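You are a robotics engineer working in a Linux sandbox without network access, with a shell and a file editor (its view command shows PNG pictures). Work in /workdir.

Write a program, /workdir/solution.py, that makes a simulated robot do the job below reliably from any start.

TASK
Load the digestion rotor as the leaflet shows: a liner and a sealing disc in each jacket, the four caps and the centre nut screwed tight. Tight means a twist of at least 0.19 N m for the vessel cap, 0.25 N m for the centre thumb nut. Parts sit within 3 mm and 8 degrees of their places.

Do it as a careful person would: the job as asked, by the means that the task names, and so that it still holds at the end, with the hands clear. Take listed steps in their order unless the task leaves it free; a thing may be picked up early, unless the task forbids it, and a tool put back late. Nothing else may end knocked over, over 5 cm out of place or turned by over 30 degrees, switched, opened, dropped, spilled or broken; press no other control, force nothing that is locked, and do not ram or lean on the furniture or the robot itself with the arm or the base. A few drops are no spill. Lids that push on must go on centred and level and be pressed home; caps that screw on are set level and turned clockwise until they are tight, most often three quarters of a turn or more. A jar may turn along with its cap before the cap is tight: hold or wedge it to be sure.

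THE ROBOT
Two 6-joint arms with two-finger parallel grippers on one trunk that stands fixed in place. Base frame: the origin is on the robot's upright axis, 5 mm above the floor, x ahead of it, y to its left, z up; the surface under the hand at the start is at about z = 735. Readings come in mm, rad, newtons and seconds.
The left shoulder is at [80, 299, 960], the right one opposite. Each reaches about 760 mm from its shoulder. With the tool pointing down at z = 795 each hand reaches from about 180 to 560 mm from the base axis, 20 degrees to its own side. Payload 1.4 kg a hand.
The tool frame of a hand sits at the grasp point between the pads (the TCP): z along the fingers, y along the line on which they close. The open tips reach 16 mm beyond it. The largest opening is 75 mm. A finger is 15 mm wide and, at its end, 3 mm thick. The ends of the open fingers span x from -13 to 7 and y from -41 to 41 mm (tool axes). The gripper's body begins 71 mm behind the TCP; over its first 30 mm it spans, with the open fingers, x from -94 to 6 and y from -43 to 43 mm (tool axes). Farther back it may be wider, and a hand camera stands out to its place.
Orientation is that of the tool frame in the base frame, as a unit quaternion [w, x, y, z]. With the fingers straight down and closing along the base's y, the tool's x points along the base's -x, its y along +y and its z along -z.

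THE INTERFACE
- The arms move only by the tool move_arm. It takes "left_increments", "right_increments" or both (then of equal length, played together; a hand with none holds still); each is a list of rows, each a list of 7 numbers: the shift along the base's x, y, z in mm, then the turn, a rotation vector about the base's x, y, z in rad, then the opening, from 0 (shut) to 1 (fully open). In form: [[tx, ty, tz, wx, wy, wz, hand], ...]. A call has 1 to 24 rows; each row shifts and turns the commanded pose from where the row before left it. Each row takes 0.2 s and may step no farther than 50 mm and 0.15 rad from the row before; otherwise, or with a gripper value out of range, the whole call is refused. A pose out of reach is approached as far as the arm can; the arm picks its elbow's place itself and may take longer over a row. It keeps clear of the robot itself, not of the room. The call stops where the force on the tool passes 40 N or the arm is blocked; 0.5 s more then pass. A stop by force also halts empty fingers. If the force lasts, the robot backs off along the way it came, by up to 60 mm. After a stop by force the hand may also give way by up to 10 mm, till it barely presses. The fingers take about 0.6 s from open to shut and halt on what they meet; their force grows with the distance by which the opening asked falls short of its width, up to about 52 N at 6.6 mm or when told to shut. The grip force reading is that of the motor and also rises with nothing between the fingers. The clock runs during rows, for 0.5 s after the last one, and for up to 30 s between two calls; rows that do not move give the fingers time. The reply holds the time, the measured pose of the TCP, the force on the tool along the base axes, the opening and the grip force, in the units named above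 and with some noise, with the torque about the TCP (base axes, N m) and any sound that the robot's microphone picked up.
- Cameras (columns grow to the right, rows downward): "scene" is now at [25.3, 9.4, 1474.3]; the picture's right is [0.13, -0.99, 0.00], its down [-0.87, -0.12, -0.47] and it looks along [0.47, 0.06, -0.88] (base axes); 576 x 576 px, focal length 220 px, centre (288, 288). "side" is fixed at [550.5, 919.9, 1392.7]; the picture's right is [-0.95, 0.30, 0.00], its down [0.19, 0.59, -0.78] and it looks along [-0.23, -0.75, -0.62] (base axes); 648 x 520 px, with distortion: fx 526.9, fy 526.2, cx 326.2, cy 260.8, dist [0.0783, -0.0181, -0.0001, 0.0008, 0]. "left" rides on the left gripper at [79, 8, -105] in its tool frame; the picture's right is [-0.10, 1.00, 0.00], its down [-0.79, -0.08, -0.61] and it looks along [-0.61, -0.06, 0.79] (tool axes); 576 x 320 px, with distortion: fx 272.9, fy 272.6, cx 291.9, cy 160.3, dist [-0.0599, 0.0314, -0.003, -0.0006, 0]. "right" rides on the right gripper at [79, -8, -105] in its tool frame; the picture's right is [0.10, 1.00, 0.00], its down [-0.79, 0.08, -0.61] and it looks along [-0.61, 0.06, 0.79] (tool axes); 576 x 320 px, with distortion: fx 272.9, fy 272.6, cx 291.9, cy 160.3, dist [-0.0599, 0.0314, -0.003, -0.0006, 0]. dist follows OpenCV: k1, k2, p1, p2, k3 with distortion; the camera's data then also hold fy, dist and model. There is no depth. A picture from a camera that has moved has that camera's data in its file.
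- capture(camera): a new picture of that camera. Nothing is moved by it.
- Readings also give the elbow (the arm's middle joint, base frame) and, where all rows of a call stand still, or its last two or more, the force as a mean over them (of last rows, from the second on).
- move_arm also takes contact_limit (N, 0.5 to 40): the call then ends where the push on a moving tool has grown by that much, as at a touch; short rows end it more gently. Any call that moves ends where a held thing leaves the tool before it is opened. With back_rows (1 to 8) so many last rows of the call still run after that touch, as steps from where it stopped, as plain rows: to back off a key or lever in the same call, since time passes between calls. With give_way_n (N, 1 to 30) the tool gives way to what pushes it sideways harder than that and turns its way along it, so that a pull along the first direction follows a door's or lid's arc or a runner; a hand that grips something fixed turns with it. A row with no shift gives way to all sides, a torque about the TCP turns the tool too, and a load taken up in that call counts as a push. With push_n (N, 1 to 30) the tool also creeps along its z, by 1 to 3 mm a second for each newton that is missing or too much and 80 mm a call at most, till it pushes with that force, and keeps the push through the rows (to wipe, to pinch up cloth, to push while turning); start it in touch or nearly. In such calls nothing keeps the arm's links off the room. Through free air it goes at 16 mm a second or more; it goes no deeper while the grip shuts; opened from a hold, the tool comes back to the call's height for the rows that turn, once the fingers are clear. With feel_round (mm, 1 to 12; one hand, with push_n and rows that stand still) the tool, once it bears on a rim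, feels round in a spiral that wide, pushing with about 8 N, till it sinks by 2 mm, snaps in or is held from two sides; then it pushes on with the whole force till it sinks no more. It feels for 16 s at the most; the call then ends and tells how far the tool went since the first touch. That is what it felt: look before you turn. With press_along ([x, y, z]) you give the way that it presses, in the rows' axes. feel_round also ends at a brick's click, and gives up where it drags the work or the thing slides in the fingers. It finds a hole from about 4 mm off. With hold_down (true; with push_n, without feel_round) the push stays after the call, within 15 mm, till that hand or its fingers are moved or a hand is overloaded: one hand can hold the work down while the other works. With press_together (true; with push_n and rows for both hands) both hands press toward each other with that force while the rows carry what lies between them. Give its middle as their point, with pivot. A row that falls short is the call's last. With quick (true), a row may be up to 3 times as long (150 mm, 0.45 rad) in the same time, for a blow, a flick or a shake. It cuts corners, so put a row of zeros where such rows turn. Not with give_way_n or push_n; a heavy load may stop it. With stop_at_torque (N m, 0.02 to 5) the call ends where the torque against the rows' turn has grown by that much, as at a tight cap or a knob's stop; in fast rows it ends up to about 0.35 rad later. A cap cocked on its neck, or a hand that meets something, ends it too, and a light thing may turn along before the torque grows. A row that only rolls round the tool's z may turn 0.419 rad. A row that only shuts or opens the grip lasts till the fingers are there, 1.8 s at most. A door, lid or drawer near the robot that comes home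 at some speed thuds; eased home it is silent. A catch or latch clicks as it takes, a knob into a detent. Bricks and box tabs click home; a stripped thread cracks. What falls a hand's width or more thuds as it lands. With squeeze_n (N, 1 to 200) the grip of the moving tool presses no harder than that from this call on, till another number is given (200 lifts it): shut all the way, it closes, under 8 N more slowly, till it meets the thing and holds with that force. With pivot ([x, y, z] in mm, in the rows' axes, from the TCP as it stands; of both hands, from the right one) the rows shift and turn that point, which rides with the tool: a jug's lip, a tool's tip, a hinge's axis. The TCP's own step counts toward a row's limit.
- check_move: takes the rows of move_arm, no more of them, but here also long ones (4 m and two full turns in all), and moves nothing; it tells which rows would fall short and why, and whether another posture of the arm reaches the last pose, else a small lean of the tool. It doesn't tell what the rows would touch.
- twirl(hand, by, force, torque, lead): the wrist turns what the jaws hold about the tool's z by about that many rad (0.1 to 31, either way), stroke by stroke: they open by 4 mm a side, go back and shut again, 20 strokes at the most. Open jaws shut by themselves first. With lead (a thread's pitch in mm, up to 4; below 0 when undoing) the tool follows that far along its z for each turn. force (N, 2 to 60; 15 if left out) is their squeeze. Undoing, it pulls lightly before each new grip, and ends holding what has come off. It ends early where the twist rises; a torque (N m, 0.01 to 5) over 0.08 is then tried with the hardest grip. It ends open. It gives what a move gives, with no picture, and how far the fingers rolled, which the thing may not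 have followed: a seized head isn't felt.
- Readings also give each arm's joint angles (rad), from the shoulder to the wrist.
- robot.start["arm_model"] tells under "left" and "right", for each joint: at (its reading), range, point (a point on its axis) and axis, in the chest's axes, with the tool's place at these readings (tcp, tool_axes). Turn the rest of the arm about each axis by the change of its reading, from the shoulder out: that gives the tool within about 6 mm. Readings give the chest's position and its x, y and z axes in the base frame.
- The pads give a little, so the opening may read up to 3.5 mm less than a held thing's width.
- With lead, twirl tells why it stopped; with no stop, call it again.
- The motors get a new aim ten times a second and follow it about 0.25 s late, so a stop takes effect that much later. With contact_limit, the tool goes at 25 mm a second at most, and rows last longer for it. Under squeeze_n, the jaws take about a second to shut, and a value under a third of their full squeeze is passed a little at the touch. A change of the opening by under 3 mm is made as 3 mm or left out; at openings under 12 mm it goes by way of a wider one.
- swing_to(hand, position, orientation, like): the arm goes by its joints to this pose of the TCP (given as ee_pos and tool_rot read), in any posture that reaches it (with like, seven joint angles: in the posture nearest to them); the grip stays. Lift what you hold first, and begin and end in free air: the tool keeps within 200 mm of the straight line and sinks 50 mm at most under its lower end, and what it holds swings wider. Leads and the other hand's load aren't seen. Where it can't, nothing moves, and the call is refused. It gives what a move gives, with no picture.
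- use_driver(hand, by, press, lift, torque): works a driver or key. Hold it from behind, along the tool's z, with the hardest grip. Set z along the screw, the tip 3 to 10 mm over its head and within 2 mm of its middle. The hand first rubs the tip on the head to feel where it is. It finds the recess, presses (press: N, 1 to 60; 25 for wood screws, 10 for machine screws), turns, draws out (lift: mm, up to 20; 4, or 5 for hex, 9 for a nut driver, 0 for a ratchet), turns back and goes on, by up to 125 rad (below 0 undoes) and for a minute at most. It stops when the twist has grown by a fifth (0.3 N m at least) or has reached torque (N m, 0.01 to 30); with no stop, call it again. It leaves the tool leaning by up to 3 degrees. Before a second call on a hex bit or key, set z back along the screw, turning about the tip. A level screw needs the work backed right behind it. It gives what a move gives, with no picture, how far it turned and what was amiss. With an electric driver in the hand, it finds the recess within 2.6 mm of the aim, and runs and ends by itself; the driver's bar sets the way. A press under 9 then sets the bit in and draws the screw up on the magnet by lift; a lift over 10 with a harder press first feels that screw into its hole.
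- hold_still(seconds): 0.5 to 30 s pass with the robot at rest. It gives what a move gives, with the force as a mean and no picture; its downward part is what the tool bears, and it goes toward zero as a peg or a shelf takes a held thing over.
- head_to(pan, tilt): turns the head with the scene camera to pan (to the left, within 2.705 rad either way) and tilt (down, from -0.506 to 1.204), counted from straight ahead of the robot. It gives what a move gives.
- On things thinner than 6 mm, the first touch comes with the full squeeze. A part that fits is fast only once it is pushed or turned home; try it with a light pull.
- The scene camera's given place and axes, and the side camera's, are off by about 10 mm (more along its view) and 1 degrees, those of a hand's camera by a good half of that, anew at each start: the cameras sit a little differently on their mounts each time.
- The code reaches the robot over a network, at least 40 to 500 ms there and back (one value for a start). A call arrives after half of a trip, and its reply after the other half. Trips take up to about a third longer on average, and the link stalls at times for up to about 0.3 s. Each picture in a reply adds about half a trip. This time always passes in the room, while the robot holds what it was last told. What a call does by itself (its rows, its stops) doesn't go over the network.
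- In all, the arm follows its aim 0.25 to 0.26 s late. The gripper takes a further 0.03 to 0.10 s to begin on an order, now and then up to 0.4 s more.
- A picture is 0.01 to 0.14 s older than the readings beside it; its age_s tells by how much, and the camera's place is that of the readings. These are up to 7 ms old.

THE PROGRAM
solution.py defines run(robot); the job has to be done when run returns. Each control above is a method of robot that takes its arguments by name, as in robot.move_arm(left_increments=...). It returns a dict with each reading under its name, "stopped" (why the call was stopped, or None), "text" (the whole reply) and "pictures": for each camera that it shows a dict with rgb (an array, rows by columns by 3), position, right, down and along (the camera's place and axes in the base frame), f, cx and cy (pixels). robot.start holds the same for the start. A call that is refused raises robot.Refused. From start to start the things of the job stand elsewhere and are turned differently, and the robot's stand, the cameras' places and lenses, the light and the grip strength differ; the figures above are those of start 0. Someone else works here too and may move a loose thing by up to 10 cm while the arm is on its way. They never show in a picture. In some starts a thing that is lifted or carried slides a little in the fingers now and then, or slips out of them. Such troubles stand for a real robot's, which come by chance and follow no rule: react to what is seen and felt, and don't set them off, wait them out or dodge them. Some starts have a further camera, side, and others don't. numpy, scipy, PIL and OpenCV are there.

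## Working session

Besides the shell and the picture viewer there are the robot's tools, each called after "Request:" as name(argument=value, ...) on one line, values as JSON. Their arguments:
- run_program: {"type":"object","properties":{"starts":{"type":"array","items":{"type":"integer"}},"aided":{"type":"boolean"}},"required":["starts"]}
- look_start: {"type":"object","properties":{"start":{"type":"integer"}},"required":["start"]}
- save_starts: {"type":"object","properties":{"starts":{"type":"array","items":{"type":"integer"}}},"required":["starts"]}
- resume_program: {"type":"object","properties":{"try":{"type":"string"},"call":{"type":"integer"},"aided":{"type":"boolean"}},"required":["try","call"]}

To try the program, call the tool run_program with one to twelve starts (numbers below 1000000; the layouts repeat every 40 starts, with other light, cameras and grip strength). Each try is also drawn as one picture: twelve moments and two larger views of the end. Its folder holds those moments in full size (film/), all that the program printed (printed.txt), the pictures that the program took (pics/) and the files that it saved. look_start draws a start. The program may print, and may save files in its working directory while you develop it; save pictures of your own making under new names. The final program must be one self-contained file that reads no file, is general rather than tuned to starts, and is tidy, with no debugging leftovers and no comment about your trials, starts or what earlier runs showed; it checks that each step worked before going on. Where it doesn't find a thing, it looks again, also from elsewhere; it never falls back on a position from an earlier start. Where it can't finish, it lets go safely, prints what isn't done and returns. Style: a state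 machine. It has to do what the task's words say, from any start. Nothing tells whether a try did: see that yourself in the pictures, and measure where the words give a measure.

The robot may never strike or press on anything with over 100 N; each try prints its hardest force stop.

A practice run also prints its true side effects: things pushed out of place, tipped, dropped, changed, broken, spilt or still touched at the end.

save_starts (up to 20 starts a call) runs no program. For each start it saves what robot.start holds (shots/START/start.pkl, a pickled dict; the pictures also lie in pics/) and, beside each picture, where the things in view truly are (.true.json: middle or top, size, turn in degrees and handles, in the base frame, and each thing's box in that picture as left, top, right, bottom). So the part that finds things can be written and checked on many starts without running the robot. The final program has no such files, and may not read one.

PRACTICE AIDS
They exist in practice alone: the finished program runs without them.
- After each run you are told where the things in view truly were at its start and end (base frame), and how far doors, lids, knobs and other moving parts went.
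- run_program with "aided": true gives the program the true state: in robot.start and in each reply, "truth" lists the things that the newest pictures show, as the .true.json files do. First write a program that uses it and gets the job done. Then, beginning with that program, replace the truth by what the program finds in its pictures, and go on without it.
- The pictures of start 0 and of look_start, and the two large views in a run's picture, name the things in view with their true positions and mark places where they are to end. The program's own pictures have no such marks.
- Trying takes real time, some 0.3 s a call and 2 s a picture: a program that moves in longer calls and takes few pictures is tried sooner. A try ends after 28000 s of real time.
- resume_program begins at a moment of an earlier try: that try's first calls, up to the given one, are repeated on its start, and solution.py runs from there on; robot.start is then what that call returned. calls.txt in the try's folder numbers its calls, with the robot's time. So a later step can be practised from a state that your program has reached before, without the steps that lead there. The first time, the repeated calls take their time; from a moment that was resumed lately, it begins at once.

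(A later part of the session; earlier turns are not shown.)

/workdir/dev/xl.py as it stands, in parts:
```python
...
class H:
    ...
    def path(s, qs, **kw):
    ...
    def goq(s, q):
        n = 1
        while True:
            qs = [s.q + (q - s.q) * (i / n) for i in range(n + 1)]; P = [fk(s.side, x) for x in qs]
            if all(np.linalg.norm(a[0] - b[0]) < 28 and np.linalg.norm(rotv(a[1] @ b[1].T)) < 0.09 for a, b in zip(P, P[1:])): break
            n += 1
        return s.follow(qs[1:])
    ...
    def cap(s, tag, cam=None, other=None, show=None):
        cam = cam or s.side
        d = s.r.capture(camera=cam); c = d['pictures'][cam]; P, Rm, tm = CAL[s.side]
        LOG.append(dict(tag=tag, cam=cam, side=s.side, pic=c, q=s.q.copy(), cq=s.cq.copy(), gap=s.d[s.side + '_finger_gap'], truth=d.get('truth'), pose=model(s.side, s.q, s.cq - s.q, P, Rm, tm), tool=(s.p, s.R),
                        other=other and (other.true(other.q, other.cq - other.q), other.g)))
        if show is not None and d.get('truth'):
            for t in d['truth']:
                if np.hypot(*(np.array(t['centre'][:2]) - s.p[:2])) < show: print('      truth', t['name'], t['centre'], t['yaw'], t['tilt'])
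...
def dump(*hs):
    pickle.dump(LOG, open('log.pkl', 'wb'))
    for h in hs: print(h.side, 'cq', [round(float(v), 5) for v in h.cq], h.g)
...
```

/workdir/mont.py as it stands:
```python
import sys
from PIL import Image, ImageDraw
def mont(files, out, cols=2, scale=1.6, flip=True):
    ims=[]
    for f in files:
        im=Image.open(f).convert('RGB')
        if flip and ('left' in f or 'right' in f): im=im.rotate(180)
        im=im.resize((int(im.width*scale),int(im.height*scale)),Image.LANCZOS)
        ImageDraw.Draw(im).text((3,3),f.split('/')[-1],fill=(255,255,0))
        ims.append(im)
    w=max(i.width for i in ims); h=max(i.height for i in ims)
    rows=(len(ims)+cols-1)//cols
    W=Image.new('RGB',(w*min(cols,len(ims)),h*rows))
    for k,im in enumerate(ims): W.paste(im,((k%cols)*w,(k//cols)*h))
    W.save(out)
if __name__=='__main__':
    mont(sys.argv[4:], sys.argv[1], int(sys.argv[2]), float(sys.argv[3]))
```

Request:
resume_program(try="008_start0", call=60, aided=true)

```text
start 0: the program ran to its end; ended at 169 s after 65 calls; force stops 0; side effects: mw nut is still touched; picture: runs/012_start0/film.png
truly, at the start (base frame, mm): pressure jacket middle [410.0, 337.0, 775.0], turned -40.0 degrees; sample liner middle [451.0, 263.0, 771.0], turned -116.0 degrees; sealing disc middle [207.0, -15.0, 744.0], turned 150.0 degrees; pressure jacket middle [598.0, 395.0, 775.0], turned 15.0 degrees; sample liner middle [316.0, 394.0, 771.0], turned -119.0 degrees; sealing disc middle [370.0, 199.0, 744.0], turned 57.0 degrees; pressure jacket middle [445.0, 482.0, 775.0], turned 100.0 degrees; sample liner middle [371.0, 492.0, 771.0], turned -125.0 degrees; sealing disc middle [605.0, 32.0, 744.0], turned 71.0 degrees; pressure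 jacket middle [678.0, 99.0, 775.0], turned -111.0 degrees; sample liner middle [255.0, 209.0, 771.0], turned 98.0 degrees; sealing disc middle [298.0, 8.0, 744.0], turned -138.0 degrees; rotor shield middle [426.0, -161.0, 747.0], turned -88.0 degrees; vessel cap middle [255.0, -85.0, 754.0], turned -103.0 degrees; vessel cap middle [465.0, -337.0, 754.0], turned 78.0 degrees; vessel cap middle [584.0, -360.0, 754.0], turned -101.0 degrees
truly, at the end (base frame, mm): pressure jacket middle [400.0, 110.0, 791.0], turned -94.0 degrees; sample liner middle [400.0, 110.0, 805.0], turned -166.0 degrees; sealing disc middle [207.0, -15.0, 744.0], turned 150.0 degrees; pressure jacket middle [598.0, 395.0, 775.0], turned 15.0 degrees; sample liner middle [316.0, 394.0, 771.0], turned -119.0 degrees; sealing disc middle [399.0, 111.0, 841.0], turned 24.0 degrees; pressure jacket middle [445.0, 482.0, 775.0], turned 100.0 degrees; sample liner middle [371.0, 492.0, 771.0], turned -125.0 degrees; sealing disc middle [605.0, 32.0, 744.0], turned 71.0 degrees; pressure jacket middle [678.0, 99.0, 775.0], turned -111.0 degrees; sample liner middle [255.0, 209.0, 771.0], turned 98.0 degrees; sealing disc middle [298.0, 8.0, 744.0], turned -138.0 degrees; rotor shield middle [435.0, 68.0, 872.0], turned -71.0 degrees; vessel cap middle [255.0, -85.0, 754.0], turned -103.0 degrees; vessel cap middle [465.0, -337.0, 754.0], turned 78.0 degrees; vessel cap middle [584.0, -360.0, 754.0], turned -101.0 degrees
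ield [435.0, 68.0, 902.0] -72.0 0
down t 117.3 w 38.5 p [435.79  66.51 896.5 ] lag [-5. 13. -4.  2. 13.  2.] F [0.4, 1.4, 1.6] [-0.03, 0.04, -0.02] gap 37.2 52.1
      truth rotor shield [435.0, 67.0, 884.0] -71.0 0
down t 119.4 w 42.0 p [436.19  66.94 884.57] lag [ -3.  12.  18. -20.  10.  -3.] F [-2.5, -0.1, 2.9] [-0.17, 0.0, -0.05] gap 37.2 51.7
      truth rotor shield [435.0, 68.0, 872.0] -71.0 0
      truth rotor shield [435.0, 68.0, 872.0] -71.0 0
 t 131.2 w 53.9 p [ 358.31 -295.76  758.7 ] lag [ -2.  23.   3. -20.   2.   5.] F [0.8, 0.9, 4.1] [0.01, 0.13, -0.01] gap 60.3 0.1
shut t 133.4 w 56.4 p [ 357.5  -295.71  757.47] lag [ -2.  19.   0. -13.   3.   5.] F [0.8, 0.1, 2.9] [0.01, 0.17, -0.02] gap 37.0 52.3
up t 136.0 w 59.4 p [ 358.82 -299.5   964.44] lag [  3.  -5. -17.   9.  -5.  -0.] F [-3.8, 1.3, -5.6] [0.05, -0.12, -0.05] gap 37.0 52.3
 t 140.8 w 65.5 p [433.75  66.81 963.67] lag [ 4. 12. -8.  1.  8.  6.] F [-10.8, -9.6, -5.9] [-0.01, -0.12, -0.08] gap 37.0 52.1
      truth rotor shield [435.0, 68.0, 872.0] -71.0 0
off 6 t 145.1 w 72.1 p [433.01  73.19 918.49] lag [  5.  -2.  13.  -6. -11.  -6.] F [7.9, 7.0, 5.5] [-0.09, 0.09, 0.0] gap 37.0 51.6
[ -2.59   5.79 183.49]
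off 4 t 149.2 w 78.9 p [431.86  70.97 918.31] lag [  3.   0.   9. -13.  -8.   0.] F [8.2, 6.6, 4.0] [-0.09, 0.15, 0.01] gap 37.0 52.1
[ -3.74   3.57 183.31]
off 2 t 153.3 w 85.8 p [437.07  68.92 918.39] lag [-4. -1. 11. -6. -2.  2.] F [8.0, 6.4, 4.9] [-0.14, 0.15, 0.0] gap 37.0 52.6
[  1.47   1.52 183.39]
off 0 t 157.5 w 92.5 p [435.8   68.61 918.43] lag [ -5.  -9.  26. -24.   7.  -1.] F [5.6, 4.7, 3.6] [-0.18, 0.06, 0.0] gap 37.0 52.2
[  0.2    1.21 183.43]
turn 0.002 t 160.2 w 98.1 p [436.99  70.01 918.11] lag [  3. -10.  24. -15.  -8.  -4.] F [3.8, 1.7, 2.8] [-0.16, 0.16, 0.08] gap 37.0 52.4
turn 0.006 t 162.1 w 101.4 p [437.26  68.07 917.48] lag [  5.  27. -10.  16.  -4.  -4.] F [-1.7, -2.4, 0.4] [0.11, -0.03, 0.09] gap 37.0 52.3
turn 0.002 t 163.9 w 104.6 p [437.85  66.99 917.45] lag [  6.  19.   5.   1.  -1. -10.] F [-2.3, -3.8, -0.6] [0.06, 0.04, 0.06] gap 37.0 52.0
turn 0.002 t 165.5 w 107.4 p [437.79  66.35 917.25] lag [  6.  29. -15.  17.   2. -10.] F [-6.8, -7.9, -2.3] [0.08, -0.03, 0.11] gap 37.0 51.5
pull t 168.0 w 112.1 p [433.78  67.85 927.34] lag [ 1.  8. -6.  3. 13.  2.] F [-5.5, -6.9, -3.1] [-0.02, -0.08, 0.0] gap 37.0 51.6
left cq [-0.07329, 0.23032, 2.00833, 0.57692, -0.67899, -1.11038] 1
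right cq [0.85358, 0.86661, 0.81355, 1.11428, -0.38758, -0.88794] 0.0
```

```bash
cd /workdir; cat runs/012*/printed.txt | head -24; ls runs/012*/pics/*.png | tr '\n' ' ' | sed 's#runs/012_start0/pics/##g'
```

```text
 t 94.9 w 6.5 p [ 426.98 -162.46  761.79] lag [-2. 13.  7. -6. -7.  2.] F [-1.9, 0.0, 3.5] [0.01, 0.12, -0.01] gap 60.1 0.0
      truth rotor shield [426.0, -161.0, 747.0] -88.0 0
shut t 96.6 w 8.6 p [ 427.   -162.64  761.77] lag [-2. 13.  7. -6. -7. -0.] F [0.1, 0.7, 2.5] [0.09, 0.07, 0.06] gap 37.2 52.2
up t 99.2 w 11.5 p [ 422.61 -161.58  959.39] lag [ -6. -24. -12.  -1.   7.   4.] F [-0.8, -0.6, -4.1] [0.03, -0.07, -0.03] gap 37.2 52.0
      truth rotor shield [421.0, -161.0, 945.0] -88.0 2
 t 102.2 w 15.2 p [431.44  63.95 955.65] lag [  4.  16. -41.  14.  -8.  -2.] F [-5.6, -6.7, -1.9] [0.01, -0.01, 0.11] gap 37.2 51.8
      truth rotor shield [431.0, 63.0, 943.0] -72.0 1
off 6 t 106.4 w 20.9 p [434.23  74.38 922.87] lag [ 5. 21. 11.  4. -8. -4.] F [5.1, 4.6, 8.8] [-0.12, 0.16, 0.1] gap 37.2 52.1
[ -1.37   6.98 187.87]
      truth rotor shield [435.0, 73.0, 910.0] -72.0 2
off 4 t 110.7 w 27.4 p [434.92  74.39 922.4 ] lag [  1.  10.  31. -13.  -3.  -3.] F [5.4, 5.0, 7.8] [-0.22, 0.15, 0.04] gap 37.2 51.9
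[ -0.68   6.99 187.4 ]
      truth rotor shield [435.0, 73.0, 910.0] -72.0 1
off 2 t 114.8 w 33.7 p [435.84  67.23 914.58] lag [-1. 10.  6. -6. 12. -6.] F [0.1, 1.6, 1.0] [-0.07, 0.05, 0.03] gap 37.2 52.1
[  0.24  -0.17 179.58]
      truth rotor shield [435.0, 68.0, 902.0] -72.0 0
down t 117.3 w 38.5 p [435.79  66.51 896.5 ] lag [-5. 13. -4.  2. 13.  2.] F [0.4, 1.4, 1.6] [-0.03, 0.04, -0.02] gap 37.2 52.1
      truth rotor shield [435.0, 67.0, 884.0] -71.0 0
down t 119.4 w 42.0 p [436.19  66.94 884.57] lag [ -3.  12.  18. -20.  10.  -3.] F [-2.5, -0.1, 2.9] [-0.17, 0.0, -0.05] gap 37.2 51.7
      truth rotor shield [435.0, 68.0, 872.0] -71.0 0
      truth rotor shield [435.0, 68.0, 872.0] -71.0 0
 t 131.2 w 53.9 p [ 358.31 -295.76  758.7 ] lag [ -2.  23.   3. -20.   2.   5.] F [0.8, 0.9, 4.1] [0.01, 0.13, -0.01] gap 60.3 0.1
shut t 133.4 w 56.4 p [ 357.5  -295.71  757.47] lag [ -2.  19.   0. -13.   3.   5.] F [0.8, 0.1, 2.9] [0.01, 0.17, -0.02] gap 37.0 52.3
up t 136.0 w 59.4 p [ 358.82 -299.5   964.44] lag [  3.  -5. -17.   9.  -5.  -0.] F [-3.8, 1.3, -5.6] [0.05, -0.12, -0.05] gap 37.0 52.3
082_right.png 086_right.png 089_right.png 090_left.png 093_right.png 094_left.png 098_right.png 099_left.png 103_right.png 104_left.png 106_right.png 108_right.png 109_left.png 113_right.png 118_right.png 121_right.png 124_right.png 125_left.png 128_right.png 129_left.png 133_right.png 134_left.png 137_right.png 138_left.png 142_right.png 143_left.png 148_right.png 149_left.png 152_left.png 
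```

```bash
cd /workdir; P=runs/012_start0/pics; python3 mont.py v/a.png 2 1.5 $P/089_right.png $P/090_left.png $P/098_right.png $P/113_right.png $P/124_right.png $P/125_left.png $P/142_right.png $P/143_left.png $P/149_left.png $P/152_left.png
```

```text
(no output)
```

View /workdir/v/a.png

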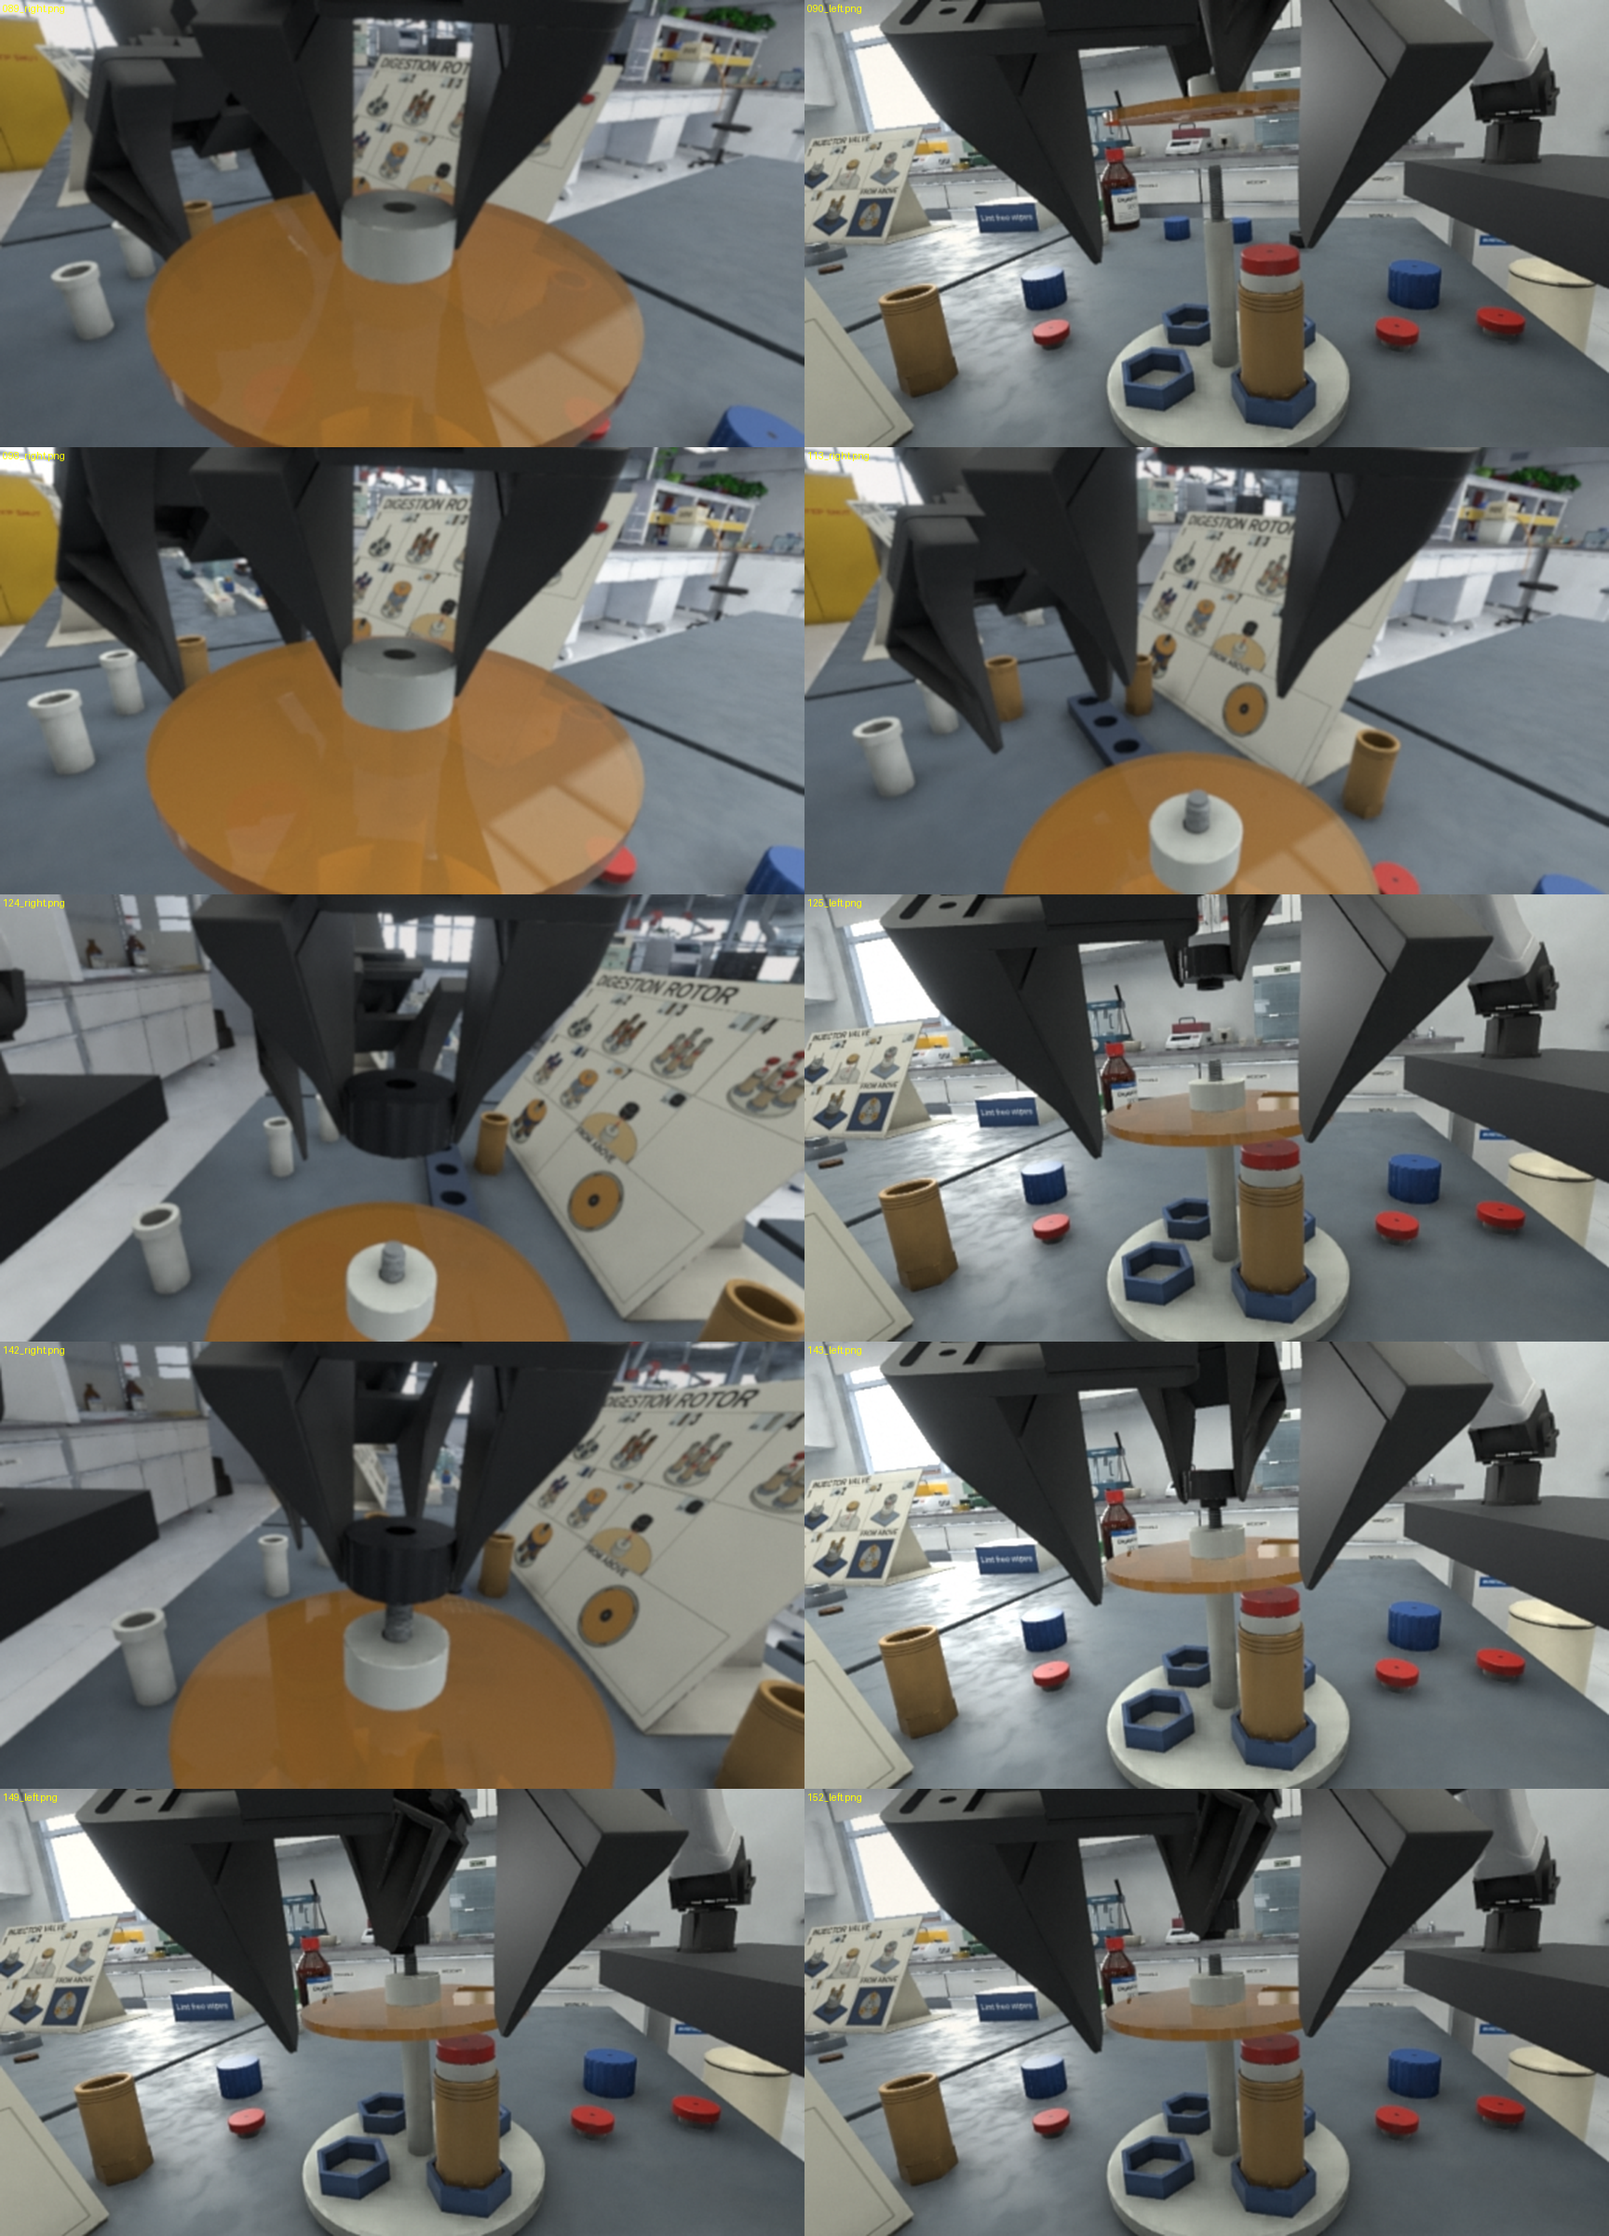

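```bash
cd /workdir; cp solution.py dev/e12.py; cat > solution.py <<'E'
import sys; sys.path.insert(0, '/workdir/dev')
from xl import *
def run(robot):
    print('wall', time.time() % 10000)
    L = H(robot, 'left'); R = H(robot, 'right')
    try:
        L.goq(np.array([0.9, -0.1, 1.6, 1.3, 0, 0])); R.goq(np.array([-0.9, -0.1, 1.6, 1.3, 0, 0]))
        L.cap('scene', 'scene')
        for pan in (0.6, -0.6):
            robot.head_to(pan=pan, tilt=1.0); L.cap('scene', 'scene')
    finally:
        dump()
    print('wall', time.time() % 10000)
E
```

```text
(no output)
```

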